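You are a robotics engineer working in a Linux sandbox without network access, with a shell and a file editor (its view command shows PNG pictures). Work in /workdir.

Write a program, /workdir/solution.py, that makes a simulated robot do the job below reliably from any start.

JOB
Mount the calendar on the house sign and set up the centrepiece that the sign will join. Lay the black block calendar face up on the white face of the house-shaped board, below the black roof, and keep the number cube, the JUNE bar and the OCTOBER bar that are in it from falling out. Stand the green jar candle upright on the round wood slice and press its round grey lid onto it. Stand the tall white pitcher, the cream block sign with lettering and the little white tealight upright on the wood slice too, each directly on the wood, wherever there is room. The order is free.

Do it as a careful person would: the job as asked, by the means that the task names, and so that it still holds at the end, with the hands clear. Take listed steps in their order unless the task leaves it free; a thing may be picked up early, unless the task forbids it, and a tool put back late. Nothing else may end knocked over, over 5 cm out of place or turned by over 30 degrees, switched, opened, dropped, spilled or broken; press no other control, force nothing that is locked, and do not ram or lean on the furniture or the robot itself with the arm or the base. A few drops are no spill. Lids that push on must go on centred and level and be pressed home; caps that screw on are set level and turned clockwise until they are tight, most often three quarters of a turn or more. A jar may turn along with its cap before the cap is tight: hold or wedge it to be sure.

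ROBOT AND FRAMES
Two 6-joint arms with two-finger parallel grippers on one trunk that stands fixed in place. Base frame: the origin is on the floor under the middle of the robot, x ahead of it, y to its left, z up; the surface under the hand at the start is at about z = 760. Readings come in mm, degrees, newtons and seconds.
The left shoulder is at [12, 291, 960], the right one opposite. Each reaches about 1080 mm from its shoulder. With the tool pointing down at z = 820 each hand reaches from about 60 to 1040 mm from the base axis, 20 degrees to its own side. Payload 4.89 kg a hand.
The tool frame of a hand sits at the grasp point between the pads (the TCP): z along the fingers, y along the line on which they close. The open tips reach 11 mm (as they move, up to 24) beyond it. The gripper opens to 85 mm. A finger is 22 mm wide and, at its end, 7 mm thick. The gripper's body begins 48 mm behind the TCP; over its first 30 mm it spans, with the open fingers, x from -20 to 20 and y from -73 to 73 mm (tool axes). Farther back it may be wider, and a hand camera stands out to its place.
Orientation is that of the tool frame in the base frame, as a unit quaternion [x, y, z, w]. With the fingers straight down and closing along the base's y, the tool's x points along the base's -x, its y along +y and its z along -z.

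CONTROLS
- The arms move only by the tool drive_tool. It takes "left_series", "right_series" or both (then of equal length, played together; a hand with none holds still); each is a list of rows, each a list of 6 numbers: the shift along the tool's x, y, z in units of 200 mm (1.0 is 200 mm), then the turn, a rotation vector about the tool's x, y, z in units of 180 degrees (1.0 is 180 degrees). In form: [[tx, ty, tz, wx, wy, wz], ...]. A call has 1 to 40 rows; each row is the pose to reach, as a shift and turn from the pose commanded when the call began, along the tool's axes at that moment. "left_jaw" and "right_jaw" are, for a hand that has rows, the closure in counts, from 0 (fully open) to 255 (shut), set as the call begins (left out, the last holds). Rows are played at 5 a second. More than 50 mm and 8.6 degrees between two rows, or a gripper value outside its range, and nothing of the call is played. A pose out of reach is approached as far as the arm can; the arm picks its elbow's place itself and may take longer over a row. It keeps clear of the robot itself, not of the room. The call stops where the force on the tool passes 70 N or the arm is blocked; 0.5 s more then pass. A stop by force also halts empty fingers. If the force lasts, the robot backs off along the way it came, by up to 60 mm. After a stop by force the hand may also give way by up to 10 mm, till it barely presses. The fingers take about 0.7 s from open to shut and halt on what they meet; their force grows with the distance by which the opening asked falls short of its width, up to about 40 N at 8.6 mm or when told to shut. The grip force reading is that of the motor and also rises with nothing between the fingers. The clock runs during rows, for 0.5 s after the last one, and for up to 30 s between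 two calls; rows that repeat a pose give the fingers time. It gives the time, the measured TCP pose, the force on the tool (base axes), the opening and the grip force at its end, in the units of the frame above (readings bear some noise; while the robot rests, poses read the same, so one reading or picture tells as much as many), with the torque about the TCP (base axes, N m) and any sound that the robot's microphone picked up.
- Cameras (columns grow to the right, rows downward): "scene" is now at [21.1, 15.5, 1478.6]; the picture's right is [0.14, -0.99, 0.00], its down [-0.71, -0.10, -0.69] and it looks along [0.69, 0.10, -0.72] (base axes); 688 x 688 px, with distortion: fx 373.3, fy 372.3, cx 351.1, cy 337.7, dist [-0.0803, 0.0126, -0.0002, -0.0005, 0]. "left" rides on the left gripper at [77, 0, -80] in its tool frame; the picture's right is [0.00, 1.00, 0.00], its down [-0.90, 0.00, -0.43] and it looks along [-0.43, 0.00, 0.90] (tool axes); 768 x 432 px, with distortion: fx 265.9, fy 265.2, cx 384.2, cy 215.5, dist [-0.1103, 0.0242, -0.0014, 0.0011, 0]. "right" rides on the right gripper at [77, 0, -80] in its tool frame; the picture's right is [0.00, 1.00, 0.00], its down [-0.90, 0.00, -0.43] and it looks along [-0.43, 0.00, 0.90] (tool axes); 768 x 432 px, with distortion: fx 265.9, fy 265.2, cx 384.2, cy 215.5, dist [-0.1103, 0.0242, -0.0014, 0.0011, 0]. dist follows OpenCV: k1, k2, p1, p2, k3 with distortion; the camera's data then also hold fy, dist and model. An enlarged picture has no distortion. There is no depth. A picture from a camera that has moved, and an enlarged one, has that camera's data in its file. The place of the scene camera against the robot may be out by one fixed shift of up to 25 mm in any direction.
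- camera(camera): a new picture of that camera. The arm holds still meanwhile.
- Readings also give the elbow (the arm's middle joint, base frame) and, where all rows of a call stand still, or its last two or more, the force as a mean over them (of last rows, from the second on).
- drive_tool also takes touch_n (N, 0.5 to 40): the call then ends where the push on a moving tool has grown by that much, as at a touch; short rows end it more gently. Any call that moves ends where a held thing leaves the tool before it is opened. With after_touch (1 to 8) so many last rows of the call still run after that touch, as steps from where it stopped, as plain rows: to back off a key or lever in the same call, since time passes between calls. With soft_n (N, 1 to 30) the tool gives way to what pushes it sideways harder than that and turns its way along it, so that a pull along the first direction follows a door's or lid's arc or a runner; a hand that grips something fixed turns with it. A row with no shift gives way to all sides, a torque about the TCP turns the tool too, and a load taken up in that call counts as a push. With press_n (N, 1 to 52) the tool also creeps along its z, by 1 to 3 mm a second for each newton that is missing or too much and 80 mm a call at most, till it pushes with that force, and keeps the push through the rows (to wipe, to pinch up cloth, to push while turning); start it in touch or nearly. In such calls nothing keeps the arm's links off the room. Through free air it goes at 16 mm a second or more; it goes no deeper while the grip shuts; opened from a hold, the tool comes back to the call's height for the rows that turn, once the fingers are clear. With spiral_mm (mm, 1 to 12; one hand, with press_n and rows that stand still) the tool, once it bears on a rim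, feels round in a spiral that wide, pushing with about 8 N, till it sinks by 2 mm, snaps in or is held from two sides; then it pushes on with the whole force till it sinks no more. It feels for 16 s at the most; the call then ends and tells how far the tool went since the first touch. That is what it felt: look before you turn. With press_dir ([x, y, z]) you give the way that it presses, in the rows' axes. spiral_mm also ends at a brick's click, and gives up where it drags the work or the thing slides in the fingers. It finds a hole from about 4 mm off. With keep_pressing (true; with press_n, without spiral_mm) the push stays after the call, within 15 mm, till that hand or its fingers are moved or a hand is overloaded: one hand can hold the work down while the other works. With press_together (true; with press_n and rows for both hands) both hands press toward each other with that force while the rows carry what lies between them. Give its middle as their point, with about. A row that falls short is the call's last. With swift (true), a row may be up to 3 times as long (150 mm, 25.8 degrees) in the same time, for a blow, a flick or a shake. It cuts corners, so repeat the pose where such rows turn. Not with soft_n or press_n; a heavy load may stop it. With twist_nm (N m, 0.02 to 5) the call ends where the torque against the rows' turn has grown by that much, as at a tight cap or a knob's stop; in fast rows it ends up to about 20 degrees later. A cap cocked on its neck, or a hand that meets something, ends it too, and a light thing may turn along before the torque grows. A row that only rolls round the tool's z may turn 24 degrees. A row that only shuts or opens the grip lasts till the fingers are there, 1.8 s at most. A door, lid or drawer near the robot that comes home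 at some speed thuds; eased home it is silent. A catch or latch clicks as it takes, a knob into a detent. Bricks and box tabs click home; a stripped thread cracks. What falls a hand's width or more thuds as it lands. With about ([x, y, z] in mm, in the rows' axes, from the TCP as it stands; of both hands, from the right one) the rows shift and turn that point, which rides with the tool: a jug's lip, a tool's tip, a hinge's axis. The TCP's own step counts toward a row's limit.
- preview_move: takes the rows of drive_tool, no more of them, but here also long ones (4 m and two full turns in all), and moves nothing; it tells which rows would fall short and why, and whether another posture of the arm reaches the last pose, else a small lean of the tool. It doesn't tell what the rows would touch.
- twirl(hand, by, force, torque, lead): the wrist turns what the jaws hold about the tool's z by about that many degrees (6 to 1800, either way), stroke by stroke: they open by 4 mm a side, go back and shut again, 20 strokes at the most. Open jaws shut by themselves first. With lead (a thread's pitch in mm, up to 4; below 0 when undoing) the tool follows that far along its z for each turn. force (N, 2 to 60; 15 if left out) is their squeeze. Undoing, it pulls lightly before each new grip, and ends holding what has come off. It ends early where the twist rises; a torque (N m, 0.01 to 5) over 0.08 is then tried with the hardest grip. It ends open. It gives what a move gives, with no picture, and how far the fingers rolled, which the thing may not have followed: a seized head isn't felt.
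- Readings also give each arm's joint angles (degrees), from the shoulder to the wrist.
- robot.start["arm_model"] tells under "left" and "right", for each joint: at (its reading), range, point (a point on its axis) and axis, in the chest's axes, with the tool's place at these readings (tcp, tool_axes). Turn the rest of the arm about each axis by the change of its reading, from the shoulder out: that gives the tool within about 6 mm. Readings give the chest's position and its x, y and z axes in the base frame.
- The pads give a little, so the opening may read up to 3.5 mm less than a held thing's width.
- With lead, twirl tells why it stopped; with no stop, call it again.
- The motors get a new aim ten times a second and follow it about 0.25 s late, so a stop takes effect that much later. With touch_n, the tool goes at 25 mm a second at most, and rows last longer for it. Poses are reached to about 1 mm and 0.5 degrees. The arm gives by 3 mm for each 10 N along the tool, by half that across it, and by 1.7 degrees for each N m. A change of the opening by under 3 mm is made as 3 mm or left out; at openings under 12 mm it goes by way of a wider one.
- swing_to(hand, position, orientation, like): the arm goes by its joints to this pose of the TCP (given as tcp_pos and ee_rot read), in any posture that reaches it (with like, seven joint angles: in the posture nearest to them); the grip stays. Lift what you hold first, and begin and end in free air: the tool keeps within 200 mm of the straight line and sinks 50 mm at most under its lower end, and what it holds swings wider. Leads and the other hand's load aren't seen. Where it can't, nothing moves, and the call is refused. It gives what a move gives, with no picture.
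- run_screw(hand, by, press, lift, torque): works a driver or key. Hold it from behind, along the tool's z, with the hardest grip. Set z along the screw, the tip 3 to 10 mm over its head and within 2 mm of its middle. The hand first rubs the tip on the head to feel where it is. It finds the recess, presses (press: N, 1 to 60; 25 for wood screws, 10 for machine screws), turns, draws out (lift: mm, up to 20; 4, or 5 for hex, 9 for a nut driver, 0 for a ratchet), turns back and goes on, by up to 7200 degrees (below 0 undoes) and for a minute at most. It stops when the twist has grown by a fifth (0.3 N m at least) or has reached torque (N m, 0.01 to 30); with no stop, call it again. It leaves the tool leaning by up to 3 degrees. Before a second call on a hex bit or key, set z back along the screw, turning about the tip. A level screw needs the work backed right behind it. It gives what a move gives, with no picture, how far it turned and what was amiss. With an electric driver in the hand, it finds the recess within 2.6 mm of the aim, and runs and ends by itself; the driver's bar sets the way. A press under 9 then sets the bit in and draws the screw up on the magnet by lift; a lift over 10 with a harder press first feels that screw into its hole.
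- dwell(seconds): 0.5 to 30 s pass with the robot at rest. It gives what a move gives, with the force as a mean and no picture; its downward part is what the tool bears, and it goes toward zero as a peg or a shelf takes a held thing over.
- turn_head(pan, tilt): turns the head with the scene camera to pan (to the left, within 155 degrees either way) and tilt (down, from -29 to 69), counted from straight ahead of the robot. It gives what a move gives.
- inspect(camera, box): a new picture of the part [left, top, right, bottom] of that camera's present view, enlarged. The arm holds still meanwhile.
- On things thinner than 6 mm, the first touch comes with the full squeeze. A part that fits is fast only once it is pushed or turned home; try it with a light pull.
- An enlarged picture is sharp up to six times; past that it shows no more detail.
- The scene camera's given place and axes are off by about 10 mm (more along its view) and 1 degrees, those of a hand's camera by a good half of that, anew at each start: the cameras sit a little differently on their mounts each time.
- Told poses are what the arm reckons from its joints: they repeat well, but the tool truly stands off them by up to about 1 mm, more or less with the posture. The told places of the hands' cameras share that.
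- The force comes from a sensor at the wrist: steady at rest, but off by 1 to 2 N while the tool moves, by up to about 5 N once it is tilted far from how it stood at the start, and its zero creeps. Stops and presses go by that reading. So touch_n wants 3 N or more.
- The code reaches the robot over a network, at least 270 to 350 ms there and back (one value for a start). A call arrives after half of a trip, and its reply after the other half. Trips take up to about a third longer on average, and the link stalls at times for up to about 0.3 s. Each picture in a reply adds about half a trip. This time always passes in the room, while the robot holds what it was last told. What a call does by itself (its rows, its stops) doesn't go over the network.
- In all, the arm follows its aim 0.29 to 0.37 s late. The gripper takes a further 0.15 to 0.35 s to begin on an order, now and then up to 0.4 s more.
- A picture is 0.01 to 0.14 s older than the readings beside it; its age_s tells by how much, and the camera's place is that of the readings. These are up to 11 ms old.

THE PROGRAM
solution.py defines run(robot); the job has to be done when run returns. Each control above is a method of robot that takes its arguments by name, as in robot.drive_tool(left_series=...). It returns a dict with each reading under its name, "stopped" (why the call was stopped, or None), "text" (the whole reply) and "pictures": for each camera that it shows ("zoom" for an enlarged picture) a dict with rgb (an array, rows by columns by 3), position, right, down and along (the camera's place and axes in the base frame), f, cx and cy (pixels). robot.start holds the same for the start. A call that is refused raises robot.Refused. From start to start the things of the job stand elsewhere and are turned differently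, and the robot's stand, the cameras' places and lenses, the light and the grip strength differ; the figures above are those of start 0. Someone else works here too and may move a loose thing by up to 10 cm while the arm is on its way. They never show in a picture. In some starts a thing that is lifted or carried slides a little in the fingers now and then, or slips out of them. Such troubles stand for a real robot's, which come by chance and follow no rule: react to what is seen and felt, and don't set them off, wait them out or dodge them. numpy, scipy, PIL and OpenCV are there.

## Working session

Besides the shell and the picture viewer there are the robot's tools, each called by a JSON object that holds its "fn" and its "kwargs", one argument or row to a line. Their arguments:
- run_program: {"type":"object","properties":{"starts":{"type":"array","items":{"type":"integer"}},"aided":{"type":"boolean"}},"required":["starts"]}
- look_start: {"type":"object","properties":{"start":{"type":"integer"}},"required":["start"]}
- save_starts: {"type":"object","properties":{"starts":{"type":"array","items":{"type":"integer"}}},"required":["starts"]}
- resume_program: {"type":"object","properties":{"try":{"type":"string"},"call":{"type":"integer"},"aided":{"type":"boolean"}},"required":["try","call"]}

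Start 0 reads:
t: 0.0
left_tcp_pos: [551.9, 92.0, 1110.7]
left_ee_rot: [0.001, 1.0, 0.0, -0.001]
left_contact_force: [0.0, 0.0, 0.0]
left_wrist_torque: [0.0, 0.0, 0.0]
left_gripper_width: 85.3
left_grasp_force: 0.1
left_joint angles: [20.6, 11.5, 0.0, 81.9, 93.4, 89.9, 20.5]
left_elbow: [137.1, 384.1, 1376.0]
right_tcp_pos: [683.7, -405.4, 1062.1]
right_ee_rot: [0.0, 1.0, -0.001, 0.0]
right_contact_force: [0.0, 0.0, 0.0]
right_wrist_torque: [0.0, 0.0, 0.0]
right_gripper_width: 85.3
right_grasp_force: 0.0
right_joint angles: [-11.0, 16.7, 0.0, 82.5, 99.2, 90.1, -11.0]
right_elbow: [181.1, -437.0, 1367.0]
chest position: [0.1, -0.0, 959.9]
chest axes: [[1.0, -0.0002, 0.0], [0.0002, 1.0, 0.0], [0.0, 0.0, 1.0]]
head pan, tilt: [8.2, 46.1]
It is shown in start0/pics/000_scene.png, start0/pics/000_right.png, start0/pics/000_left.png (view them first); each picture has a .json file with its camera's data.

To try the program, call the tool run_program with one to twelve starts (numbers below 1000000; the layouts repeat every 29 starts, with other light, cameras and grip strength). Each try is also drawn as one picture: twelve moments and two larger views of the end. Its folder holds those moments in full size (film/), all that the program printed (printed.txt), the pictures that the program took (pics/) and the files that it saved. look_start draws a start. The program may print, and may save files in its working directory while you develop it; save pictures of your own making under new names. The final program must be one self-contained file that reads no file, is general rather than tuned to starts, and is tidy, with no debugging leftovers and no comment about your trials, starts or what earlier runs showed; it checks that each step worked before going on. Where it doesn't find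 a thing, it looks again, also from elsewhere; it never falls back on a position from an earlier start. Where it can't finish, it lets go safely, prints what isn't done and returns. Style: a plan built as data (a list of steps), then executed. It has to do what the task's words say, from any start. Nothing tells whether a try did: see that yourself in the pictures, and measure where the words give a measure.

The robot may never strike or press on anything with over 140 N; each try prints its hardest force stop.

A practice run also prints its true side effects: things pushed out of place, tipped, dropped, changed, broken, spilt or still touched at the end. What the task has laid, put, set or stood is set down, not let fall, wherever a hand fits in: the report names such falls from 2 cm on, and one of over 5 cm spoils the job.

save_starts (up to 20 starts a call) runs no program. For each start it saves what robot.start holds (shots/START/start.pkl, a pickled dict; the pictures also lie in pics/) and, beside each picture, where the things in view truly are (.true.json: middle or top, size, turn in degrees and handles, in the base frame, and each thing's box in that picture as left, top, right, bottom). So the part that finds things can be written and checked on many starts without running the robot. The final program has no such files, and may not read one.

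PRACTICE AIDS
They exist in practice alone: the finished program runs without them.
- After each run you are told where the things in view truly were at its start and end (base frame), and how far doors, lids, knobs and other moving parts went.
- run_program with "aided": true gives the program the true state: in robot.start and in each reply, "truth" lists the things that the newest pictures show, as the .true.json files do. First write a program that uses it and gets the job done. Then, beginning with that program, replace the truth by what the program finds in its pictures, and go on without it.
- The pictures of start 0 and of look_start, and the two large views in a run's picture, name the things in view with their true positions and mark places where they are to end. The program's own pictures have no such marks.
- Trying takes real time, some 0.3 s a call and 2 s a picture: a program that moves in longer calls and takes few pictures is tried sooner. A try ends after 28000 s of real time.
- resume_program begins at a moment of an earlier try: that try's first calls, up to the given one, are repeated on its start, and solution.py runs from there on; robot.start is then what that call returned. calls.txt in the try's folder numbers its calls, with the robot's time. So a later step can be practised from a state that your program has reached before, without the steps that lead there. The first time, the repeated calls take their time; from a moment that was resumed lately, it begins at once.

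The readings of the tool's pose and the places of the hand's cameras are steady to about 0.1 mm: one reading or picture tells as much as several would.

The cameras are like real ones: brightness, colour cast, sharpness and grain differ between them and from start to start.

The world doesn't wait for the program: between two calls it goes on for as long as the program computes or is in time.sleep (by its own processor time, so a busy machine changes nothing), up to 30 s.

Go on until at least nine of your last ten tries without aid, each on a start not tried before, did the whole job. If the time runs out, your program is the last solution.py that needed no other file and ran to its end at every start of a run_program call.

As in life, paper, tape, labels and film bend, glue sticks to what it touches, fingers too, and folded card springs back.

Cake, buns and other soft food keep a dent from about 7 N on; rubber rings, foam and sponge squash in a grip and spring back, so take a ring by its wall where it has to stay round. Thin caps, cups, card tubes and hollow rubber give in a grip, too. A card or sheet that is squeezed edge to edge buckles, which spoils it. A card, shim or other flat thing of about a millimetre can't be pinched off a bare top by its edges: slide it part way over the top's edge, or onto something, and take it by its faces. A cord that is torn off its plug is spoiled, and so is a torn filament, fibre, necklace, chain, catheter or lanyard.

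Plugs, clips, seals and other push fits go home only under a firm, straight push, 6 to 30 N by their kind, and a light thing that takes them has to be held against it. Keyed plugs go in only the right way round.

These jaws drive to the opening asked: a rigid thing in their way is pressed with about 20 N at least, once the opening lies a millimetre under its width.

```bash
cd /workdir; ls -laR . | head -50; nproc; free -g; python3 -V; python3 -c "import cv2, scipy, numpy; print(cv2.__version__, scipy.__version__, numpy.__version__)"; pip list 2>/dev/null
```

```text
.:
total 16
drwxr-xr-x  4 agent agent 4096 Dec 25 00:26 .
drwxr-xr-x 22 root  root  4096 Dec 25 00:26 ..
drwxr-xr-x  2 agent agent 4096 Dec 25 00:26 pics
drwxr-xr-x  3 agent agent 4096 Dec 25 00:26 start0

./pics:
total 8
drwxr-xr-x 2 agent agent 4096 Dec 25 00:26 .
drwxr-xr-x 4 agent agent 4096 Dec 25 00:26 ..

./start0:
total 12
drwxr-xr-x 3 agent agent 4096 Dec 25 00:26 .
drwxr-xr-x 4 agent agent 4096 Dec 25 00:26 ..
drwxr-xr-x 2 agent agent 4096 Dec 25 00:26 pics

./start0/pics:
total 1496
drwxr-xr-x 2 agent agent   4096 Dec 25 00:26 .
drwxr-xr-x 3 agent agent   4096 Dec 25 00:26 ..
-rw-r--r-- 1 agent agent    272 Jan  1  1970 000_left.json
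-rw-r--r-- 1 agent agent 424582 Jan  1  1970 000_left.png
-rw-r--r-- 1 agent agent    275 Jan  1  1970 000_right.json
-rw-r--r-- 1 agent agent 516423 Jan  1  1970 000_right.png
-rw-r--r-- 1 agent agent    273 Jan  1  1970 000_scene.json
-rw-r--r-- 1 agent agent 563613 Jan  1  1970 000_scene.png
2
               total        used        free      shared  buff/cache   available
Mem:               3           0           3           0           0           3
Swap:              0           0           0
Python 3.13.15
4.12.0 1.16.1 2.3.5
```

View /workdir/start0/pics/000_scene.png

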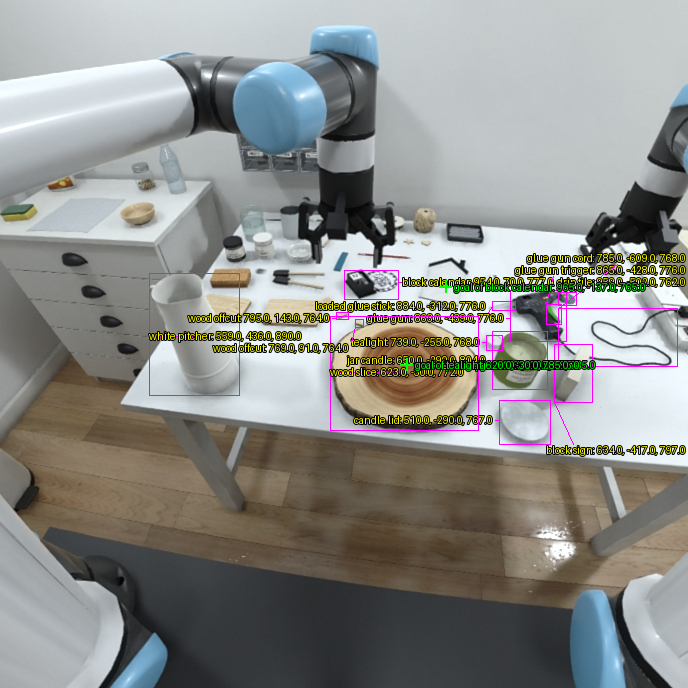

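View /workdir/start0/pics/000_left.png

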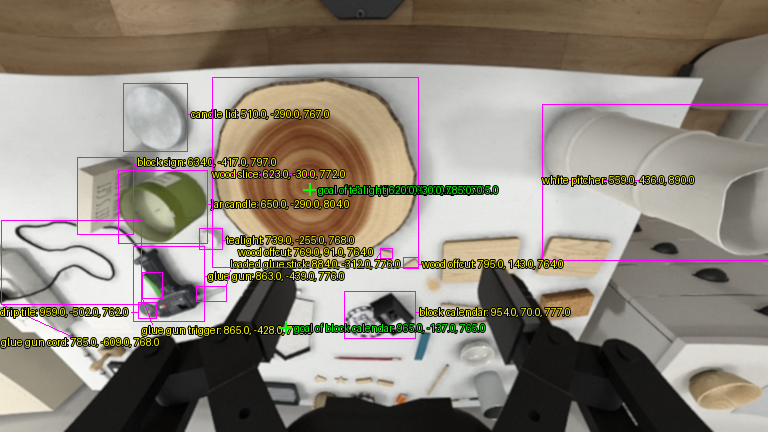

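View /workdir/start0/pics/000_right.png

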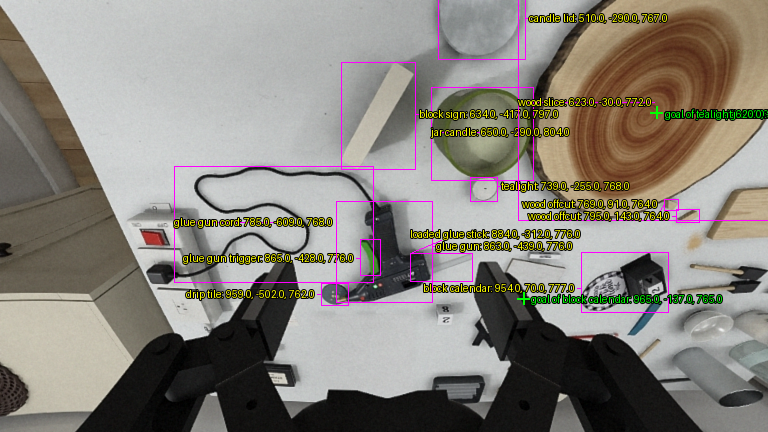

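{"fn": "save_starts", "kwargs": {
  "starts": [0,1,2,3,4,5,6,7,8,9,10,11,12,13,14,15,16,17,18,19]
}}

```text
shots/0: start.pkl, pics/000_scene.true.json, pics/000_right.true.json, pics/000_left.true.json
shots/1: start.pkl, pics/000_scene.true.json, pics/000_right.true.json, pics/000_left.true.json
shots/2: start.pkl, pics/000_scene.true.json, pics/000_right.true.json, pics/000_left.true.json
shots/3: start.pkl, pics/000_scene.true.json, pics/000_right.true.json, pics/000_left.true.json
shots/4: start.pkl, pics/000_scene.true.json, pics/000_right.true.json, pics/000_left.true.json
shots/5: start.pkl, pics/000_scene.true.json, pics/000_right.true.json, pics/000_left.true.json
shots/6: start.pkl, pics/000_scene.true.json, pics/000_right.true.json, pics/000_left.true.json
shots/7: start.pkl, pics/000_scene.true.json, pics/000_right.true.json, pics/000_left.true.json
shots/8: start.pkl, pics/000_scene.true.json, pics/000_right.true.json, pics/000_left.true.json
shots/9: start.pkl, pics/000_scene.true.json, pics/000_right.true.json, pics/000_left.true.json
shots/10: start.pkl, pics/000_scene.true.json, pics/000_right.true.json, pics/000_left.true.json
shots/11: start.pkl, pics/000_scene.true.json, pics/000_right.true.json, pics/000_left.true.json
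shots/12: start.pkl, pics/000_scene.true.json, pics/000_right.true.json, pics/000_left.true.json
shots/13: start.pkl, pics/000_scene.true.json, pics/000_right.true.json, pics/000_left.true.json
shots/14: start.pkl, pics/000_scene.true.json, pics/000_right.true.json, pics/000_left.true.json
shots/15: start.pkl, pics/000_scene.true.json, pics/000_right.true.json, pics/000_left.true.json
shots/16: start.pkl, pics/000_scene.true.json, pics/000_right.true.json, pics/000_left.true.json
shots/17: start.pkl, pics/000_scene.true.json, pics/000_right.true.json, pics/000_left.true.json
shots/18: start.pkl, pics/000_scene.true.json, pics/000_right.true.json, pics/000_left.true.json
shots/19: start.pkl, pics/000_scene.true.json, pics/000_right.true.json, pics/000_left.true.json
```

```bash
cd /workdir; cat start0/pics/*.json; ls -R shots | head -40
```

```text
{"position": [475.5, 92.3, 1191.1], "right": [0.001, 1.0, -0.0012], "down": [0.9036, -0.0004, 0.4285], "along": [0.4285, -0.0015, -0.9036], "f": 265.9, "cx": 384.2, "cy": 215.5, "fy": 265.2, "dist": [-0.1103, 0.0242, -0.0014, 0.0011, 0], "model": "radial", "age_s": 0.046}{"position": [606.2, -405.8, 1141.6], "right": [-0.0001, 1.0, -0.0024], "down": [0.9031, 0.0011, 0.4294], "along": [0.4294, -0.0021, -0.9031], "f": 265.9, "cx": 384.2, "cy": 215.5, "fy": 265.2, "dist": [-0.1103, 0.0242, -0.0014, 0.0011, 0], "model": "radial", "age_s": 0.032}{"position": [21.1, 15.5, 1478.6], "right": [0.1429, -0.9897, 0.0], "down": [-0.7132, -0.103, -0.6934], "along": [0.6863, 0.0991, -0.7206], "f": 373.3, "cx": 351.1, "cy": 337.7, "fy": 372.3, "dist": [-0.0803, 0.0126, -0.0002, -0.0005, 0], "model": "radial", "age_s": 0.039}shots:
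0
1
10
11
12
13
14
15
16
17
18
19
2
3
4
5
6
7
8
9

shots/0:
pics
start.pkl

shots/0/pics:
000_left.json
000_left.png
000_left.true.json
000_right.json
000_right.png
000_right.true.json
000_scene.json
000_scene.png
000_scene.true.json

shots/1:
pics
start.pkl
```

```bash
cd /workdir; python3 -c "
import json,pickle
d=json.load(open('shots/0/pics/000_scene.true.json'))
print(type(d))
for x in (d if isinstance(d,list) else d.items()): print(x)
s=pickle.load(open('shots/0/start.pkl','rb'))
for k,v in s.items():
    if k=='pictures':
        for c,p in v.items(): print(c,{a:(b if a!='rgb' else b.shape) for a,b in p.items()})
    else: print(k,':',v)
"
```

```text
<class 'dict'>
('time_s', 0.0)
('things', [{'name': 'block calendar', 'centre': [954.0, 70.0, 777.0], 'size': [105.0, 152.0, 34.0], 'yaw': -145.0, 'tilt': 0, 'foot_top_z': [760.0, 793.0], 'box': [344, 270, 398, 299]}, {'name': 'house sign front', 'top': [965.0, -137.0, 765.0], 'size': [112.0, 156.0], 'yaw': -102.0}, {'name': 'jar candle', 'centre': [650.0, -290.0, 804.0], 'size': [100.0, 100.0, 88.0], 'yaw': -90.0, 'tilt': 0, 'foot_top_z': [760.0, 848.0], 'box': [492, 331, 547, 389]}, {'name': 'wood slice', 'top': [620.0, -30.0, 785.0], 'size': [230.0, 230.0], 'yaw': -90.0}, {'name': 'white pitcher', 'centre': [559.0, 436.0, 890.0], 'size': [124.0, 166.0, 260.0], 'yaw': -20.0, 'tilt': 0, 'foot_top_z': [760.0, 1020.0], 'box': [149, 273, 239, 395]}, {'name': 'block sign', 'centre': [634.0, -417.0, 797.0], 'size': [125.0, 25.0, 75.0], 'yaw': 149.0, 'tilt': 0, 'foot_top_z': [760.0, 835.0], 'box': [554, 344, 592, 402]}, {'name': 'tealight', 'centre': [739.0, -255.0, 768.0], 'size': [38.0, 38.0, 17.0], 'yaw': 113.0, 'tilt': 0, 'foot_top_z': [760.0, 777.0], 'box': [486, 335, 502, 350]}, {'name': 'glue gun trigger', 'centre':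 [865.0, -428.0, 776.0], 'handles': [[855.0, -436.0, 776.0]], 'moves': 'turns', 'axis': [0.0, 0.0, -1.0], 'pivot': [899.0, -422.0, 776.0], 'now': -0.0, 'shut_open': [0.0, 17.0], 'box': [546, 304, 561, 324]}, {'name': 'glue gun', 'centre': [863.0, -439.0, 776.0], 'size': [184.0, 177.0, 32.0], 'yaw': -67.0, 'tilt': 0, 'foot_top_z': [760.0, 792.0], 'handles': [[828.0, -404.0, 776.0]], 'box': [510, 290, 566, 341]}, {'name': 'candle lid', 'centre': [510.0, -290.0, 767.0], 'size': [102.0, 102.0, 14.0], 'yaw': -90.0, 'tilt': 0, 'foot_top_z': [760.0, 774.0], 'box': [499, 400, 550, 444]}, {'name': 'loaded glue stick', 'centre': [884.0, -312.0, 776.0], 'moves': 'slides', 'axis': [0.39, -0.92, 0.0], 'now': 0.0, 'shut_open': [0.0, 126.0], 'box': [492, 301, 515, 310]}, {'name': 'wood slice', 'centre': [623.0, -30.0, 772.0], 'size': [342.0, 327.0, 25.0], 'yaw': -90.0, 'tilt': 0, 'foot_top_z': [760.0, 785.0], 'box': [330, 316, 478, 430]}, {'name': 'glue gun cord', 'centre': [785.0, -609.0, 768.0], 'corners': [[880.0, -765.0, 814.0], [762.0, -425.0, 776.0], [731.0, -450.0, 768.0], [731.0, -710.0, 763.0]], 'top_z': 816.0, 'box': [558, 308, 677, 366]}, {'name': 'wood offcut', 'centre': [769.0, 91.0, 764.0], 'size': [24.0, 14.0, 8.0], 'yaw': -105.0, 'tilt': 0, 'foot_top_z': [760.0, 768.0], 'box': [355, 319, 363, 327]}, {'name': 'drip tile', 'centre': [959.0, -502.0, 762.0], 'size': [52.0, 52.0, 4.0], 'yaw': -67.0, 'tilt': 0, 'foot_top_z': [760.0, 764.0], 'box': [558, 292, 576, 305]}, {'name': 'wood offcut', 'centre': [795.0, 143.0, 764.0], 'size': [30.0, 14.0, 8.0], 'yaw': -50.0, 'tilt': 0, 'foot_top_z': [760.0, 768.0], 'box': [336, 312, 348, 319]}])
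stopped : None
text : t: 0.0
left_tcp_pos: [551.9, 92.0, 1110.7]
left_ee_rot: [0.001, 1.0, 0.0, -0.001]
left_contact_force: [0.0, 0.0, 0.0]
left_wrist_torque: [0.0, 0.0, 0.0]
left_gripper_width: 85.3
left_grasp_force: 0.1
left_joint angles: [20.6, 11.5, 0.0, 81.9, 93.4, 89.9, 20.5]
left_elbow: [137.1, 384.1, 1376.0]
right_tcp_pos: [683.7, -405.4, 1062.1]
right_ee_rot: [0.0, 1.0, -0.001, 0.0]
right_contact_force: [0.0, 0.0, 0.0]
right_wrist_torque: [0.0, 0.0, 0.0]
right_gripper_width: 85.3
right_grasp_force: 0.0
right_joint angles: [-11.0, 16.7, 0.0, 82.5, 99.2, 90.1, -11.0]
right_elbow: [181.1, -437.0, 1367.0]
chest position: [0.1, -0.0, 959.9]
chest axes: [[1.0, -0.0002, 0.0], [0.0002, 1.0, 0.0], [0.0, 0.0, 1.0]]
head pan, tilt: [8.2, 46.1]
t : 0.0
left_tcp_pos : [551.9, 92.0, 1110.7]
left_ee_rot : [0.001, 1.0, 0.0, -0.001]
left_contact_force : [0.0, 0.0, 0.0]
left_wrist_torque : [0.0, 0.0, 0.0]
left_gripper_width : 85.3
left_grasp_force : 0.1
left_joint angles : [20.6, 11.5, 0.0, 81.9, 93.4, 89.9, 20.5]
left_elbow : [137.1, 384.1, 1376.0]
right_tcp_pos : [683.7, -405.4, 1062.1]
right_ee_rot : [0.0, 1.0, -0.001, 0.0]
right_contact_force : [0.0, 0.0, 0.0]
right_wrist_torque : [0.0, 0.0, 0.0]
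right_gripper_width : 85.3
right_grasp_force : 0.0
right_joint angles : [-11.0, 16.7, 0.0, 82.5, 99.2, 90.1, -11.0]
right_elbow : [181.1, -437.0, 1367.0]
chest position : [0.1, -0.0, 959.9]
chest axes : [[1.0, -0.0002, 0.0], [0.0002, 1.0, 0.0], [0.0, 0.0, 1.0]]
head pan, tilt : [8.2, 46.1]
scene {'position': array([  21.1,   15.5, 1478.6]), 'right': array([ 0.1429, -0.9897,  0.    ]), 'down': array([-0.7132, -0.103 , -0.6934]), 'along': array([ 0.6863,  0.0991, -0.7206]), 'f': 373.3, 'cx': 351.1, 'cy': 337.7, 'fy': 372.3, 'dist': array([-0.0803,  0.0126, -0.0002, -0.0005,  0.    ]), 'model': 'radial', 'age_s': 0.039, 'rgb': (688, 688, 3)}
right {'position': array([ 606.2, -405.8, 1141.6]), 'right': array([-1.0e-04,  1.0e+00, -2.4e-03]), 'down': array([0.9031, 0.0011, 0.4294]), 'along': array([ 0.4294, -0.0021, -0.9031]), 'f': 265.9, 'cx': 384.2, 'cy': 215.5, 'fy': 265.2, 'dist': array([-0.1103,  0.0242, -0.0014,  0.0011,  0.    ]), 'model': 'radial', 'age_s': 0.032, 'rgb': (432, 768, 3)}
left {'position': array([ 475.5,   92.3, 1191.1]), 'right': array([ 0.001 ,  1.    , -0.0012]), 'down': array([ 9.036e-01, -4.000e-04,  4.285e-01]), 'along': array([ 0.4285, -0.0015, -0.9036]), 'f': 265.9, 'cx': 384.2, 'cy': 215.5, 'fy': 265.2, 'dist': array([-0.1103,  0.0242, -0.0014,  0.0011,  0.    ]), 'model': 'radial', 'age_s': 0.046, 'rgb': (432, 768, 3)}
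arm_model : {'left': {'at': [20.57, 11.52, 0.0, 81.93, 93.39, 89.94, 20.52], 'range': [[-170.0, 170.0], [-95.0, 112.0], [0.0, 0.0], [2.0, 164.0], [-66.0, 273.0], [-170.0, 170.0], [-175.0, 175.0]], 'point': [[60.0, 420.0, 0.0], [11.5, 290.8, 0.0], [11.5, 290.8, 0.0], [137.0, 383.6, 416.4], [503.3, 246.1, 392.8], [458.7, 127.2, 392.8], [552.2, 92.0, 292.7]], 'axis': [[0.0, 0.0, -1.0], [0.3514, 0.9362, 0.0], [0.0, 0.0, 0.0], [0.3514, 0.9362, 0.0], [-0.3514, -0.9362, 0.0], [0.9362, -0.3514, -0.0011], [0.0014, 0.0005, 1.0]], 'slides': [False, False, False, False, False, False, False], 'tcp': [552.0, 92.0, 150.7], 'tool_axes': [[-1.0, 0.0008, 0.0014], [0.0008, 1.0, -0.0005], [-0.0014, -0.0005, -1.0]]}, 'right': {'at': [-11.02, 16.75, 0.0, 82.47, 99.22, 90.06, -11.03], 'range': [[-170.0, 170.0], [-95.0, 112.0], [0.0, 0.0], [2.0, 164.0], [-66.0, 273.0], [-170.0, 170.0], [-175.0, 175.0]], 'point': [[60.0, -420.0, 0.0], [86.4, -284.5, 0.0], [86.4, -284.5, 0.0], [181.6, -436.5, 407.0], [561.4, -510.5, 344.1], [585.6, -385.8, 344.1], [683.8, -405.1, 244.1]], 'axis': [[0.0, 0.0, 1.0], [0.1911, 0.9816, 0.0], [0.0, 0.0, 0.0], [0.1911, 0.9816, 0.0], [-0.1911, -0.9816, 0.0], [-0.9816, 0.1911, 0.0], [-0.0002, -0.0011, -1.0]], 'slides': [False, False, False, False, False, False, False], 'tcp': [683.7, -405.2, 102.1], 'tool_axes': [[-1.0, -0.0002, 0.0002], [-0.0002, 1.0, -0.0011], [-0.0002, -0.0011, -1.0]]}}
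```

{"fn": "save_starts", "kwargs": {
  "starts": [20,21,22,23,24,25,26,27,28]
}}

```text
shots/20: start.pkl, pics/000_scene.true.json, pics/000_right.true.json, pics/000_left.true.json
shots/21: start.pkl, pics/000_scene.true.json, pics/000_right.true.json, pics/000_left.true.json
shots/22: start.pkl, pics/000_scene.true.json, pics/000_right.true.json, pics/000_left.true.json
shots/23: start.pkl, pics/000_scene.true.json, pics/000_right.true.json, pics/000_left.true.json
shots/24: start.pkl, pics/000_scene.true.json, pics/000_right.true.json, pics/000_left.true.json
shots/25: start.pkl, pics/000_scene.true.json, pics/000_right.true.json, pics/000_left.true.json
shots/26: start.pkl, pics/000_scene.true.json, pics/000_right.true.json, pics/000_left.true.json
shots/27: start.pkl, pics/000_scene.true.json, pics/000_right.true.json, pics/000_left.true.json
shots/28: start.pkl, pics/000_scene.true.json, pics/000_right.true.json, pics/000_left.true.json
```

```bash
cd /workdir; cat > /workdir/tr.py <<'E'
import json,sys
def truth(s):
    T={}
    for c in ('scene','left','right'):
        for t in json.load(open(f'/workdir/shots/{s}/pics/000_{c}.true.json'))['things']:
            n=t['name']+(' top' if 'top' in t else '')
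            T.setdefault(n,t)
    return T
if __name__=='__main__':
  for n in ['block calendar','house sign front top','jar candle','candle lid','white pitcher','block sign','tealight','wood slice','wood slice top','glue gun']:
    print(n)
    for s in range(29):
        t=truth(s).get(n)
        print('  ',s, None if t is None else (t.get('centre',t.get('top')),t.get('size'),t.get('yaw'),t.get('foot_top_z')))
  print({n for s in range(29) for n in truth(s)})
E
python3 tr.py
python3 -c "
from PIL import Image
for k in range(0,29,6):
    im=Image.new('RGB',(688*3,2*480))
    for i in range(6):
        if k+i<29: im.paste(Image.open(f'shots/{k+i}/pics/000_scene.png').crop((0,60,688,540)),((i%3)*688,(i//3)*480))
    im.save(f'/tmp/m{k}.png')
"
```

```text
block calendar
   0 ([954.0, 70.0, 777.0], [105.0, 152.0, 34.0], -145.0, [760.0, 793.0])
   1 ([998.0, 103.0, 777.0], [105.0, 152.0, 34.0], -137.0, [760.0, 793.0])
   2 ([970.0, 178.0, 777.0], [105.0, 152.0, 34.0], -118.0, [760.0, 793.0])
   3 ([1014.0, 144.0, 777.0], [105.0, 152.0, 34.0], -169.0, [760.0, 793.0])
   4 ([945.0, 148.0, 777.0], [105.0, 152.0, 34.0], -134.0, [760.0, 793.0])
   5 ([928.0, 168.0, 777.0], [105.0, 152.0, 34.0], -114.0, [760.0, 793.0])
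   6 ([956.0, 48.0, 777.0], [105.0, 152.0, 34.0], 2.0, [760.0, 793.0])
   7 ([931.0, 99.0, 777.0], [105.0, 152.0, 34.0], -142.0, [760.0, 793.0])
   8 ([919.0, 62.0, 777.0], [105.0, 152.0, 34.0], -8.0, [760.0, 793.0])
   9 ([947.0, 160.0, 777.0], [105.0, 152.0, 34.0], -30.0, [760.0, 793.0])
   10 ([966.0, 121.0, 777.0], [105.0, 152.0, 34.0], -84.0, [760.0, 793.0])
   11 ([906.0, 130.0, 777.0], [105.0, 152.0, 34.0], 164.0, [760.0, 793.0])
   12 ([873.0, 161.0, 777.0], [105.0, 152.0, 34.0], -142.0, [760.0, 793.0])
   13 ([919.0, 73.0, 777.0], [105.0, 152.0, 34.0], 104.0, [760.0, 793.0])
   14 ([867.0, 151.0, 777.0], [105.0, 152.0, 34.0], 174.0, [760.0, 793.0])
   15 ([896.0, 151.0, 777.0], [105.0, 152.0, 34.0], 94.0, [760.0, 793.0])
   16 ([840.0, 86.0, 777.0], [105.0, 152.0, 34.0], 84.0, [760.0, 793.0])
   17 ([895.0, 66.0, 777.0], [105.0, 152.0, 34.0], 40.0, [760.0, 793.0])
   18 ([943.0, 52.0, 777.0], [105.0, 152.0, 34.0], 35.0, [760.0, 793.0])
   19 ([921.0, 76.0, 777.0], [105.0, 152.0, 34.0], 79.0, [760.0, 793.0])
   20 ([922.0, 42.0, 777.0], [105.0, 152.0, 34.0], 104.0, [760.0, 793.0])
   21 ([896.0, 62.0, 777.0], [105.0, 152.0, 34.0], 146.0, [760.0, 793.0])
   22 ([1016.0, 129.0, 777.0], [105.0, 152.0, 34.0], -173.0, [760.0, 793.0])
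   23 ([984.0, 142.0, 777.0], [105.0, 152.0, 34.0], -9.0, [760.0, 793.0])
   24 ([925.0, 71.0, 777.0], [105.0, 152.0, 34.0], -95.0, [760.0, 793.0])
   25 ([936.0, 98.0, 777.0], [105.0, 152.0, 34.0], -2.0, [760.0, 793.0])
   26 ([959.0, 82.0, 777.0], [105.0, 152.0, 34.0], -93.0, [760.0, 793.0])
   27 ([913.0, 184.0, 777.0], [105.0, 152.0, 34.0], 179.0, [760.0, 793.0])
   28 ([941.0, 71.0, 777.0], [105.0, 152.0, 34.0], -90.0, [760.0, 793.0])
house sign front top
   0 ([965.0, -137.0, 765.0], [112.0, 156.0], -102.0, None)
   1 ([1015.0, -87.0, 765.0], [112.0, 156.0], -102.0, None)
   2 ([965.0, -37.0, 765.0], [112.0, 156.0], -102.0, None)
   3 ([965.0, -37.0, 765.0], [112.0, 156.0], -102.0, None)
   4 ([965.0, -37.0, 765.0], [112.0, 156.0], -102.0, None)
   5 ([915.0, -37.0, 765.0], [112.0, 156.0], -102.0, None)
   6 ([1015.0, -137.0, 765.0], [112.0, 156.0], -102.0, None)
   7 ([965.0, -87.0, 765.0], [112.0, 156.0], -102.0, None)
   8 ([915.0, -137.0, 765.0], [112.0, 156.0], -102.0, None)
   9 ([965.0, -37.0, 765.0], [112.0, 156.0], -102.0, None)
   10 ([1015.0, -87.0, 765.0], [112.0, 156.0], -102.0, None)
   11 ([965.0, -87.0, 765.0], [112.0, 156.0], -102.0, None)
   12 ([915.0, -37.0, 765.0], [112.0, 156.0], -102.0, None)
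   13 ([965.0, -87.0, 765.0], [112.0, 156.0], -102.0, None)
   14 ([915.0, -87.0, 765.0], [112.0, 156.0], -102.0, None)
   15 ([915.0, -37.0, 765.0], [112.0, 156.0], -102.0, None)
   16 ([915.0, -87.0, 765.0], [112.0, 156.0], -102.0, None)
   17 ([915.0, -137.0, 765.0], [112.0, 156.0], -102.0, None)
   18 ([915.0, -137.0, 765.0], [112.0, 156.0], -102.0, None)
   19 ([965.0, -137.0, 765.0], [112.0, 156.0], -102.0, None)
   20 ([915.0, -137.0, 765.0], [112.0, 156.0], -102.0, None)
   21 ([915.0, -137.0, 765.0], [112.0, 156.0], -102.0, None)
   22 ([965.0, -87.0, 765.0], [112.0, 156.0], -102.0, None)
   23 ([965.0, -37.0, 765.0], [112.0, 156.0], -102.0, None)
   24 ([965.0, -87.0, 765.0], [112.0, 156.0], -102.0, None)
   25 ([965.0, -87.0, 765.0], [112.0, 156.0], -102.0, None)
   26 ([965.0, -87.0, 765.0], [112.0, 156.0], -102.0, None)
   27 ([915.0, -37.0, 765.0], [112.0, 156.0], -102.0, None)
   28 ([965.0, -87.0, 765.0], [112.0, 156.0], -102.0, None)
jar candle
   0 ([650.0, -290.0, 804.0], [100.0, 100.0, 88.0], -90.0, [760.0, 848.0])
   1 ([700.0, -240.0, 804.0], [100.0, 100.0, 88.0], -90.0, [760.0, 848.0])
   2 ([625.0, -225.0, 804.0], [100.0, 100.0, 88.0], 92.0, [760.0, 848.0])
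   3 ([650.0, -190.0, 804.0], [100.0, 100.0, 88.0], -90.0, [760.0, 848.0])
   4 ([665.0, -210.0, 804.0], [100.0, 100.0, 88.0], 159.0, [760.0, 848.0])
   5 ([594.0, -238.0, 804.0], [100.0, 100.0, 88.0], 107.0, [760.0, 848.0])
   6 ([700.0, -290.0, 804.0], [100.0, 100.0, 88.0], -90.0, [760.0, 848.0])
   7 ([650.0, -240.0, 804.0], [100.0, 100.0, 88.0], -90.0, [760.0, 848.0])
   8 ([594.0, -283.0, 804.0], [100.0, 100.0, 88.0], 156.0, [760.0, 848.0])
   9 ([638.0, -234.0, 804.0], [100.0, 100.0, 88.0], 80.0, [760.0, 848.0])
   10 ([700.0, -240.0, 804.0], [100.0, 100.0, 88.0], -90.0, [760.0, 848.0])
   11 ([659.0, -272.0, 804.0], [100.0, 100.0, 88.0], 22.0, [760.0, 848.0])
   12 ([600.0, -190.0, 804.0], [100.0, 100.0, 88.0], -90.0, [760.0, 848.0])
   13 ([650.0, -240.0, 804.0], [100.0, 100.0, 88.0], -90.0, [760.0, 848.0])
   14 ([602.0, -261.0, 804.0], [100.0, 100.0, 88.0], -102.0, [760.0, 848.0])
   15 ([584.0, -201.0, 804.0], [100.0, 100.0, 88.0], 95.0, [760.0, 848.0])
   16 ([583.0, -227.0, 804.0], [100.0, 100.0, 88.0], -91.0, [760.0, 848.0])
   17 ([596.0, -362.0, 804.0], [100.0, 100.0, 88.0], -87.0, [760.0, 848.0])
   18 ([583.0, -359.0, 804.0], [100.0, 100.0, 88.0], 86.0, [760.0, 848.0])
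   19 ([650.0, -290.0, 804.0], [100.0, 100.0, 88.0], -90.0, [760.0, 848.0])
   20 ([600.0, -290.0, 804.0], [100.0, 100.0, 88.0], -90.0, [760.0, 848.0])
   21 ([600.0, -290.0, 804.0], [100.0, 100.0, 88.0], -90.0, [760.0, 848.0])
   22 ([650.0, -240.0, 804.0], [100.0, 100.0, 88.0], -90.0, [760.0, 848.0])
   23 ([650.0, -190.0, 804.0], [100.0, 100.0, 88.0], -90.0, [760.0, 848.0])
   24 ([656.0, -243.0, 804.0], [100.0, 100.0, 88.0], -73.0, [760.0, 848.0])
   25 ([579.0, -461.0, 804.0], [100.0, 100.0, 88.0], 112.0, [760.0, 848.0])
   26 ([632.0, -283.0, 804.0], [100.0, 100.0, 88.0], 179.0, [760.0, 848.0])
   27 ([600.0, -190.0, 804.0], [100.0, 100.0, 88.0], -90.0, [760.0, 848.0])
   28 ([667.0, -224.0, 804.0], [100.0, 100.0, 88.0], -178.0, [760.0, 848.0])
candle lid
   0 ([510.0, -290.0, 767.0], [102.0, 102.0, 14.0], -90.0, [760.0, 774.0])
   1 ([560.0, -240.0, 767.0], [102.0, 102.0, 14.0], -90.0, [760.0, 774.0])
   2 ([510.0, -190.0, 767.0], [102.0, 102.0, 14.0], -90.0, [760.0, 774.0])
   3 ([510.0, -190.0, 767.0], [102.0, 102.0, 14.0], -90.0, [760.0, 774.0])
   4 ([510.0, -190.0, 767.0], [102.0, 102.0, 14.0], -90.0, [760.0, 774.0])
   5 ([460.0, -190.0, 767.0], [102.0, 102.0, 14.0], -90.0, [760.0, 774.0])
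   6 ([560.0, -290.0, 767.0], [102.0, 102.0, 14.0], -90.0, [760.0, 774.0])
   7 ([510.0, -240.0, 767.0], [102.0, 102.0, 14.0], -90.0, [760.0, 774.0])
   8 ([460.0, -290.0, 767.0], [102.0, 102.0, 14.0], -90.0, [760.0, 774.0])
   9 ([510.0, -190.0, 767.0], [102.0, 102.0, 14.0], -90.0, [760.0, 774.0])
   10 ([560.0, -240.0, 767.0], [102.0, 102.0, 14.0], -90.0, [760.0, 774.0])
   11 ([510.0, -240.0, 767.0], [102.0, 102.0, 14.0], -90.0, [760.0, 774.0])
   12 ([460.0, -190.0, 767.0], [102.0, 102.0, 14.0], -90.0, [760.0, 774.0])
   13 ([510.0, -240.0, 767.0], [102.0, 102.0, 14.0], -90.0, [760.0, 774.0])
   14 None
   15 ([460.0, -190.0, 767.0], [102.0, 102.0, 14.0], -90.0, [760.0, 774.0])
   16 ([460.0, -240.0, 767.0], [102.0, 102.0, 14.0], -90.0, [760.0, 774.0])
   17 ([460.0, -290.0, 767.0], [102.0, 102.0, 14.0], -90.0, [760.0, 774.0])
   18 ([460.0, -290.0, 767.0], [102.0, 102.0, 14.0], -90.0, [760.0, 774.0])
   19 ([510.0, -290.0, 767.0], [102.0, 102.0, 14.0], -90.0, [760.0, 774.0])
   20 ([460.0, -290.0, 767.0], [102.0, 102.0, 14.0], -90.0, [760.0, 774.0])
   21 ([460.0, -290.0, 767.0], [102.0, 102.0, 14.0], -90.0, [760.0, 774.0])
   22 ([510.0, -240.0, 767.0], [102.0, 102.0, 14.0], -90.0, [760.0, 774.0])
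   23 ([510.0, -190.0, 767.0], [102.0, 102.0, 14.0], -90.0, [760.0, 774.0])
   24 ([510.0, -240.0, 767.0], [102.0, 102.0, 14.0], -90.0, [760.0, 774.0])
   25 ([510.0, -240.0, 767.0], [102.0, 102.0, 14.0], -90.0, [760.0, 774.0])
   26 ([510.0, -240.0, 767.0], [102.0, 102.0, 14.0], -90.0, [760.0, 774.0])
   27 ([460.0, -190.0, 767.0], [102.0, 102.0, 14.0], -90.0, [760.0, 774.0])
   28 ([510.0, -240.0, 767.0], [102.0, 102.0, 14.0], -90.0, [760.0, 774.0])
white pitcher
   0 ([559.0, 436.0, 890.0], [124.0, 166.0, 260.0], -20.0, [760.0, 1020.0])
   1 ([659.0, 450.0, 890.0], [124.0, 166.0, 260.0], 97.0, [760.0, 1020.0])
   2 ([636.0, 427.0, 890.0], [124.0, 166.0, 260.0], -13.0, [760.0, 1020.0])
   3 ([609.0, 527.0, 890.0], [124.0, 166.0, 260.0], -176.0, [760.0, 1020.0])
   4 ([522.0, 372.0, 890.0], [124.0, 166.0, 260.0], -88.0, [760.0, 1020.0])
   5 ([540.0, 528.0, 890.0], [124.0, 166.0, 260.0], 89.0, [760.0, 1020.0])
   6 ([557.0, 299.0, 890.0], [124.0, 166.0, 260.0], -179.0, [760.0, 1020.0])
   7 ([594.0, 491.0, 890.0], [124.0, 166.0, 260.0], -100.0, [760.0, 1020.0])
   8 ([550.0, 270.0, 890.0], [124.0, 166.0, 260.0], -90.0, [760.0, 1020.0])
   9 ([637.0, 511.0, 890.0], [124.0, 166.0, 260.0], 171.0, [760.0, 1020.0])
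   10 ([556.0, 527.0, 890.0], [124.0, 166.0, 260.0], -20.0, [760.0, 1020.0])
   11 ([649.0, 330.0, 890.0], [124.0, 166.0, 260.0], -179.0, [760.0, 1020.0])
   12 ([514.0, 341.0, 890.0], [124.0, 166.0, 260.0], -108.0, [760.0, 1020.0])
   13 ([593.0, 429.0, 890.0], [124.0, 166.0, 260.0], -20.0, [760.0, 1020.0])
   14 ([550.0, 320.0, 890.0], [124.0, 166.0, 260.0], -90.0, [760.0, 1020.0])
   15 ([554.0, 513.0, 890.0], [124.0, 166.0, 260.0], 82.0, [760.0, 1020.0])
   16 ([466.0, 387.0, 890.0], [124.0, 166.0, 260.0], -85.0, [760.0, 1020.0])
   17 ([573.0, 333.0, 890.0], [124.0, 166.0, 260.0], -174.0, [760.0, 1020.0])
   18 ([547.0, 337.0, 890.0], [124.0, 166.0, 260.0], -96.0, [760.0, 1020.0])
   19 ([581.0, 382.0, 890.0], [124.0, 166.0, 260.0], 75.0, [760.0, 1020.0])
   20 ([476.0, 339.0, 890.0], [124.0, 166.0, 260.0], -71.0, [760.0, 1020.0])
   21 ([557.0, 481.0, 890.0], [124.0, 166.0, 260.0], 109.0, [760.0, 1020.0])
   22 ([512.0, 540.0, 890.0], [124.0, 166.0, 260.0], -4.0, [760.0, 1020.0])
   23 ([608.0, 549.0, 890.0], [124.0, 166.0, 260.0], 104.0, [760.0, 1020.0])
   24 ([525.0, 396.0, 890.0], [124.0, 166.0, 260.0], 91.0, [760.0, 1020.0])
   25 ([500.0, 468.0, 890.0], [124.0, 166.0, 260.0], -91.0, [760.0, 1020.0])
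   26 ([534.0, 434.0, 890.0], [124.0, 166.0, 260.0], 179.0, [760.0, 1020.0])
   27 ([548.0, 458.0, 890.0], [124.0, 166.0, 260.0], 164.0, [760.0, 1020.0])
   28 ([567.0, 503.0, 890.0], [124.0, 166.0, 260.0], -13.0, [760.0, 1020.0])
block sign
   0 ([634.0, -417.0, 797.0], [125.0, 25.0, 75.0], 149.0, [760.0, 835.0])
   1 ([655.0, -452.0, 797.0], [125.0, 25.0, 75.0], -158.0, [760.0, 835.0])
   2 ([643.0, -545.0, 797.0], [125.0, 25.0, 75.0], -33.0, [760.0, 835.0])
   3 ([520.0, -485.0, 797.0], [125.0, 25.0, 75.0], 17.0, [760.0, 835.0])
   4 ([534.0, -306.0, 797.0], [125.0, 25.0, 75.0], -43.0, [760.0, 835.0])
   5 ([491.0, -383.0, 797.0], [125.0, 25.0, 75.0], 23.0, [760.0, 835.0])
   6 ([608.0, -613.0, 797.0], [125.0, 25.0, 75.0], -138.0, [760.0, 835.0])
   7 ([641.0, -347.0, 797.0], [125.0, 25.0, 75.0], 161.0, [760.0, 835.0])
   8 ([463.0, -521.0, 797.0], [125.0, 25.0, 75.0], -82.0, [760.0, 835.0])
   9 ([563.0, -541.0, 797.0], [125.0, 25.0, 75.0], 38.0, [760.0, 835.0])
   10 ([659.0, -481.0, 797.0], [125.0, 25.0, 75.0], -68.0, [760.0, 835.0])
   11 ([571.0, -423.0, 797.0], [125.0, 25.0, 75.0], 26.0, [760.0, 835.0])
   12 ([452.0, -453.0, 797.0], [125.0, 25.0, 75.0], -63.0, [760.0, 835.0])
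   13 ([511.0, -356.0, 797.0], [125.0, 25.0, 75.0], -24.0, [760.0, 835.0])
   14 ([495.0, -469.0, 797.0], [125.0, 25.0, 75.0], 157.0, [760.0, 835.0])
   15 ([547.0, -500.0, 797.0], [125.0, 25.0, 75.0], -163.0, [760.0, 835.0])
   16 ([564.0, -405.0, 797.0], [125.0, 25.0, 75.0], 48.0, [760.0, 835.0])
   17 ([611.0, -594.0, 797.0], [125.0, 25.0, 75.0], -64.0, [760.0, 835.0])
   18 ([576.0, -585.0, 797.0], [125.0, 25.0, 75.0], -125.0, [760.0, 835.0])
   19 ([487.0, -390.0, 797.0], [125.0, 25.0, 75.0], -16.0, [760.0, 835.0])
   20 ([577.0, -504.0, 797.0], [125.0, 25.0, 75.0], 53.0, [760.0, 835.0])
   21 ([572.0, -492.0, 797.0], [125.0, 25.0, 75.0], -16.0, [760.0, 835.0])
   22 ([651.0, -529.0, 797.0], [125.0, 25.0, 75.0], 49.0, [760.0, 835.0])
   23 ([668.0, -287.0, 797.0], [125.0, 25.0, 75.0], -167.0, [760.0, 835.0])
   24 ([603.0, -426.0, 797.0], [125.0, 25.0, 75.0], -133.0, [760.0, 835.0])
   25 ([684.0, -294.0, 797.0], [125.0, 25.0, 75.0], 117.0, [760.0, 835.0])
   26 ([490.0, -439.0, 797.0], [125.0, 25.0, 75.0], 94.0, [760.0, 835.0])
   27 ([502.0, -459.0, 797.0], [125.0, 25.0, 75.0], -45.0, [760.0, 835.0])
   28 ([586.0, -473.0, 797.0], [125.0, 25.0, 75.0], -92.0, [760.0, 835.0])
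tealight
   0 ([739.0, -255.0, 768.0], [38.0, 38.0, 17.0], 113.0, [760.0, 777.0])
   1 ([828.0, -191.0, 768.0], [38.0, 38.0, 17.0], 118.0, [760.0, 777.0])
   2 ([726.0, -164.0, 768.0], [38.0, 38.0, 17.0], -133.0, [760.0, 777.0])
   3 ([836.0, -85.0, 768.0], [38.0, 38.0, 17.0], -81.0, [760.0, 777.0])
   4 ([828.0, -18.0, 768.0], [38.0, 38.0, 17.0], 168.0, [760.0, 777.0])
   5 ([678.0, -139.0, 768.0], [38.0, 38.0, 17.0], 99.0, [760.0, 777.0])
   6 ([886.0, -236.0, 768.0], [38.0, 38.0, 17.0], 73.0, [760.0, 777.0])
   7 ([935.0, -229.0, 768.0], [38.0, 38.0, 17.0], 91.0, [760.0, 777.0])
   8 ([578.0, -420.0, 768.0], [38.0, 38.0, 17.0], 74.0, [760.0, 777.0])
   9 ([736.0, -138.0, 768.0], [38.0, 38.0, 17.0], 13.0, [760.0, 777.0])
   10 ([887.0, -206.0, 768.0], [38.0, 38.0, 17.0], -99.0, [760.0, 777.0])
   11 ([782.0, -197.0, 768.0], [38.0, 38.0, 17.0], 34.0, [760.0, 777.0])
   12 ([521.0, -282.0, 768.0], [38.0, 38.0, 17.0], -81.0, [760.0, 777.0])
   13 ([833.0, -143.0, 768.0], [38.0, 38.0, 17.0], -90.0, [760.0, 777.0])
   14 ([780.0, -118.0, 768.0], [38.0, 38.0, 17.0], 91.0, [760.0, 777.0])
   15 ([776.0, -38.0, 768.0], [38.0, 38.0, 17.0], -112.0, [760.0, 777.0])
   16 ([779.0, -189.0, 768.0], [38.0, 38.0, 17.0], 167.0, [760.0, 777.0])
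   17 ([702.0, -282.0, 768.0], [38.0, 38.0, 17.0], 167.0, [760.0, 777.0])
   18 ([772.0, -241.0, 768.0], [38.0, 38.0, 17.0], -27.0, [760.0, 777.0])
   19 ([826.0, -193.0, 768.0], [38.0, 38.0, 17.0], 102.0, [760.0, 777.0])
   20 ([745.0, -267.0, 768.0], [38.0, 38.0, 17.0], 59.0, [760.0, 777.0])
   21 ([775.0, -211.0, 768.0], [38.0, 38.0, 17.0], 20.0, [760.0, 777.0])
   22 ([834.0, -221.0, 768.0], [38.0, 38.0, 17.0], -26.0, [760.0, 777.0])
   23 ([838.0, -92.0, 768.0], [38.0, 38.0, 17.0], 108.0, [760.0, 777.0])
   24 ([830.0, -56.0, 768.0], [38.0, 38.0, 17.0], 84.0, [760.0, 777.0])
   25 ([834.0, -161.0, 768.0], [38.0, 38.0, 17.0], -70.0, [760.0, 777.0])
   26 ([737.0, -200.0, 768.0], [38.0, 38.0, 17.0], -162.0, [760.0, 777.0])
   27 ([736.0, -157.0, 768.0], [38.0, 38.0, 17.0], 118.0, [760.0, 777.0])
   28 ([826.0, -111.0, 768.0], [38.0, 38.0, 17.0], 167.0, [760.0, 777.0])
wood slice
   0 ([623.0, -30.0, 772.0], [342.0, 327.0, 25.0], -90.0, [760.0, 785.0])
   1 ([673.0, 20.0, 772.0], [342.0, 327.0, 25.0], -90.0, [760.0, 785.0])
   2 ([623.0, 70.0, 772.0], [342.0, 327.0, 25.0], -90.0, [760.0, 785.0])
   3 ([623.0, 70.0, 772.0], [342.0, 327.0, 25.0], -90.0, [760.0, 785.0])
   4 ([623.0, 70.0, 772.0], [342.0, 327.0, 25.0], -90.0, [760.0, 785.0])
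   5 ([573.0, 70.0, 772.0], [342.0, 327.0, 25.0], -90.0, [760.0, 785.0])
   6 ([673.0, -30.0, 772.0], [342.0, 327.0, 25.0], -90.0, [760.0, 785.0])
   7 ([623.0, 20.0, 772.0], [342.0, 327.0, 25.0], -90.0, [760.0, 785.0])
   8 ([573.0, -30.0, 772.0], [342.0, 327.0, 25.0], -90.0, [760.0, 785.0])
   9 ([623.0, 70.0, 772.0], [342.0, 327.0, 25.0], -90.0, [760.0, 785.0])
   10 ([673.0, 20.0, 772.0], [342.0, 327.0, 25.0], -90.0, [760.0, 785.0])
   11 ([623.0, 20.0, 772.0], [342.0, 327.0, 25.0], -90.0, [760.0, 785.0])
   12 ([573.0, 70.0, 772.0], [342.0, 327.0, 25.0], -90.0, [760.0, 785.0])
   13 ([623.0, 20.0, 772.0], [342.0, 327.0, 25.0], -90.0, [760.0, 785.0])
   14 ([573.0, 20.0, 772.0], [342.0, 327.0, 25.0], -90.0, [760.0, 785.0])
   15 ([573.0, 70.0, 772.0], [342.0, 327.0, 25.0], -90.0, [760.0, 785.0])
   16 ([573.0, 20.0, 772.0], [342.0, 327.0, 25.0], -90.0, [760.0, 785.0])
   17 ([573.0, -30.0, 772.0], [342.0, 327.0, 25.0], -90.0, [760.0, 785.0])
   18 ([573.0, -30.0, 772.0], [342.0, 327.0, 25.0], -90.0, [760.0, 785.0])
   19 ([623.0, -30.0, 772.0], [342.0, 327.0, 25.0], -90.0, [760.0, 785.0])
   20 ([573.0, -30.0, 772.0], [342.0, 327.0, 25.0], -90.0, [760.0, 785.0])
   21 ([573.0, -30.0, 772.0], [342.0, 327.0, 25.0], -90.0, [760.0, 785.0])
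   22 None
   23 ([623.0, 70.0, 772.0], [342.0, 327.0, 25.0], -90.0, [760.0, 785.0])
   24 ([623.0, 20.0, 772.0], [342.0, 327.0, 25.0], -90.0, [760.0, 785.0])
   25 ([623.0, 20.0, 772.0], [342.0, 327.0, 25.0], -90.0, [760.0, 785.0])
   26 ([623.0, 20.0, 772.0], [342.0, 327.0, 25.0], -90.0, [760.0, 785.0])
   27 None
   28 ([623.0, 20.0, 772.0], [342.0, 327.0, 25.0], -90.0, [760.0, 785.0])
wood slice top
   0 ([620.0, -30.0, 785.0], [230.0, 230.0], -90.0, None)
   1 ([670.0, 20.0, 785.0], [230.0, 230.0], -90.0, None)
   2 ([620.0, 70.0, 785.0], [230.0, 230.0], -90.0, None)
   3 ([620.0, 70.0, 785.0], [230.0, 230.0], -90.0, None)
   4 ([620.0, 70.0, 785.0], [230.0, 230.0], -90.0, None)
   5 ([570.0, 70.0, 785.0], [230.0, 230.0], -90.0, None)
   6 ([670.0, -30.0, 785.0], [230.0, 230.0], -90.0, None)
   7 ([620.0, 20.0, 785.0], [230.0, 230.0], -90.0, None)
   8 ([570.0, -30.0, 785.0], [230.0, 230.0], -90.0, None)
   9 ([620.0, 70.0, 785.0], [230.0, 230.0], -90.0, None)
   10 ([670.0, 20.0, 785.0], [230.0, 230.0], -90.0, None)
   11 ([620.0, 20.0, 785.0], [230.0, 230.0], -90.0, None)
   12 ([570.0, 70.0, 785.0], [230.0, 230.0], -90.0, None)
   13 ([620.0, 20.0, 785.0], [230.0, 230.0], -90.0, None)
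   14 ([570.0, 20.0, 785.0], [230.0, 230.0], -90.0, None)
   15 ([570.0, 70.0, 785.0], [230.0, 230.0], -90.0, None)
   16 ([570.0, 20.0, 785.0], [230.0, 230.0], -90.0, None)
   17 ([570.0, -30.0, 785.0], [230.0, 230.0], -90.0, None)
   18 ([570.0, -30.0, 785.0], [230.0, 230.0], -90.0, None)
   19 ([620.0, -30.0, 785.0], [230.0, 230.0], -90.0, None)
   20 ([570.0, -30.0, 785.0], [230.0, 230.0], -90.0, None)
   21 ([570.0, -30.0, 785.0], [230.0, 230.0], -90.0, None)
   22 ([620.0, 20.0, 785.0], [230.0, 230.0], -90.0, None)
   23 ([620.0, 70.0, 785.0], [230.0, 230.0], -90.0, None)
   24 ([620.0, 20.0, 785.0], [230.0, 230.0], -90.0, None)
   25 ([620.0, 20.0, 785.0], [230.0, 230.0], -90.0, None)
   26 ([620.0, 20.0, 785.0], [230.0, 230.0], -90.0, None)
   27 ([570.0, 70.0, 785.0], [230.0, 230.0], -90.0, None)
   28 ([620.0, 20.0, 785.0], [230.0, 230.0], -90.0, None)
glue gun
   0 ([863.0, -439.0, 776.0], [184.0, 177.0, 32.0], -67.0, [760.0, 792.0])
   1 None
   2 None
   3 None
   4 None
   5 ([813.0, -339.0, 776.0], [184.0, 177.0, 32.0], -67.0, [760.0, 792.0])
   6 None
   7 ([863.0, -389.0, 776.0], [184.0, 177.0, 32.0], -67.0, [760.0, 792.0])
   8 None
   9 None
   10 ([913.0, -389.0, 776.0], [184.0, 177.0, 32.0], -67.0, [760.0, 792.0])
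   11 ([863.0, -389.0, 776.0], [184.0, 177.0, 32.0], -67.0, [760.0, 792.0])
   12 ([813.0, -339.0, 776.0], [184.0, 177.0, 32.0], -67.0, [760.0, 792.0])
   13 ([863.0, -389.0, 776.0], [184.0, 177.0, 32.0], -67.0, [760.0, 792.0])
   14 ([813.0, -389.0, 776.0], [184.0, 177.0, 32.0], -67.0, [760.0, 792.0])
   15 ([813.0, -339.0, 776.0], [184.0, 177.0, 32.0], -67.0, [760.0, 792.0])
   16 ([813.0, -389.0, 776.0], [184.0, 177.0, 32.0], -67.0, [760.0, 792.0])
   17 ([813.0, -439.0, 776.0], [184.0, 177.0, 32.0], -67.0, [760.0, 792.0])
   18 ([813.0, -439.0, 776.0], [184.0, 177.0, 32.0], -67.0, [760.0, 792.0])
   19 ([863.0, -439.0, 776.0], [184.0, 177.0, 32.0], -67.0, [760.0, 792.0])
   20 ([813.0, -439.0, 776.0], [184.0, 177.0, 32.0], -67.0, [760.0, 792.0])
   21 None
   22 ([863.0, -389.0, 776.0], [184.0, 177.0, 32.0], -67.0, [760.0, 792.0])
   23 ([863.0, -339.0, 776.0], [184.0, 177.0, 32.0], -67.0, [760.0, 792.0])
   24 None
   25 ([863.0, -389.0, 776.0], [184.0, 177.0, 32.0], -67.0, [760.0, 792.0])
   26 None
   27 None
   28 ([863.0, -389.0, 776.0], [184.0, 177.0, 32.0], -67.0, [760.0, 792.0])
{'glue gun cord', 'jar candle', 'wood offcut', 'wood slice top', 'drip tile', 'tealight', 'white pitcher', 'month bar', 'outlet switch', 'low digit cube', 'glue gun trigger', 'rough plaque', 'loaded glue stick', 'wood slice', 'candle lid', 'block sign', 'glue gun', 'block calendar', 'house sign front top', 'blank plaque'}
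```

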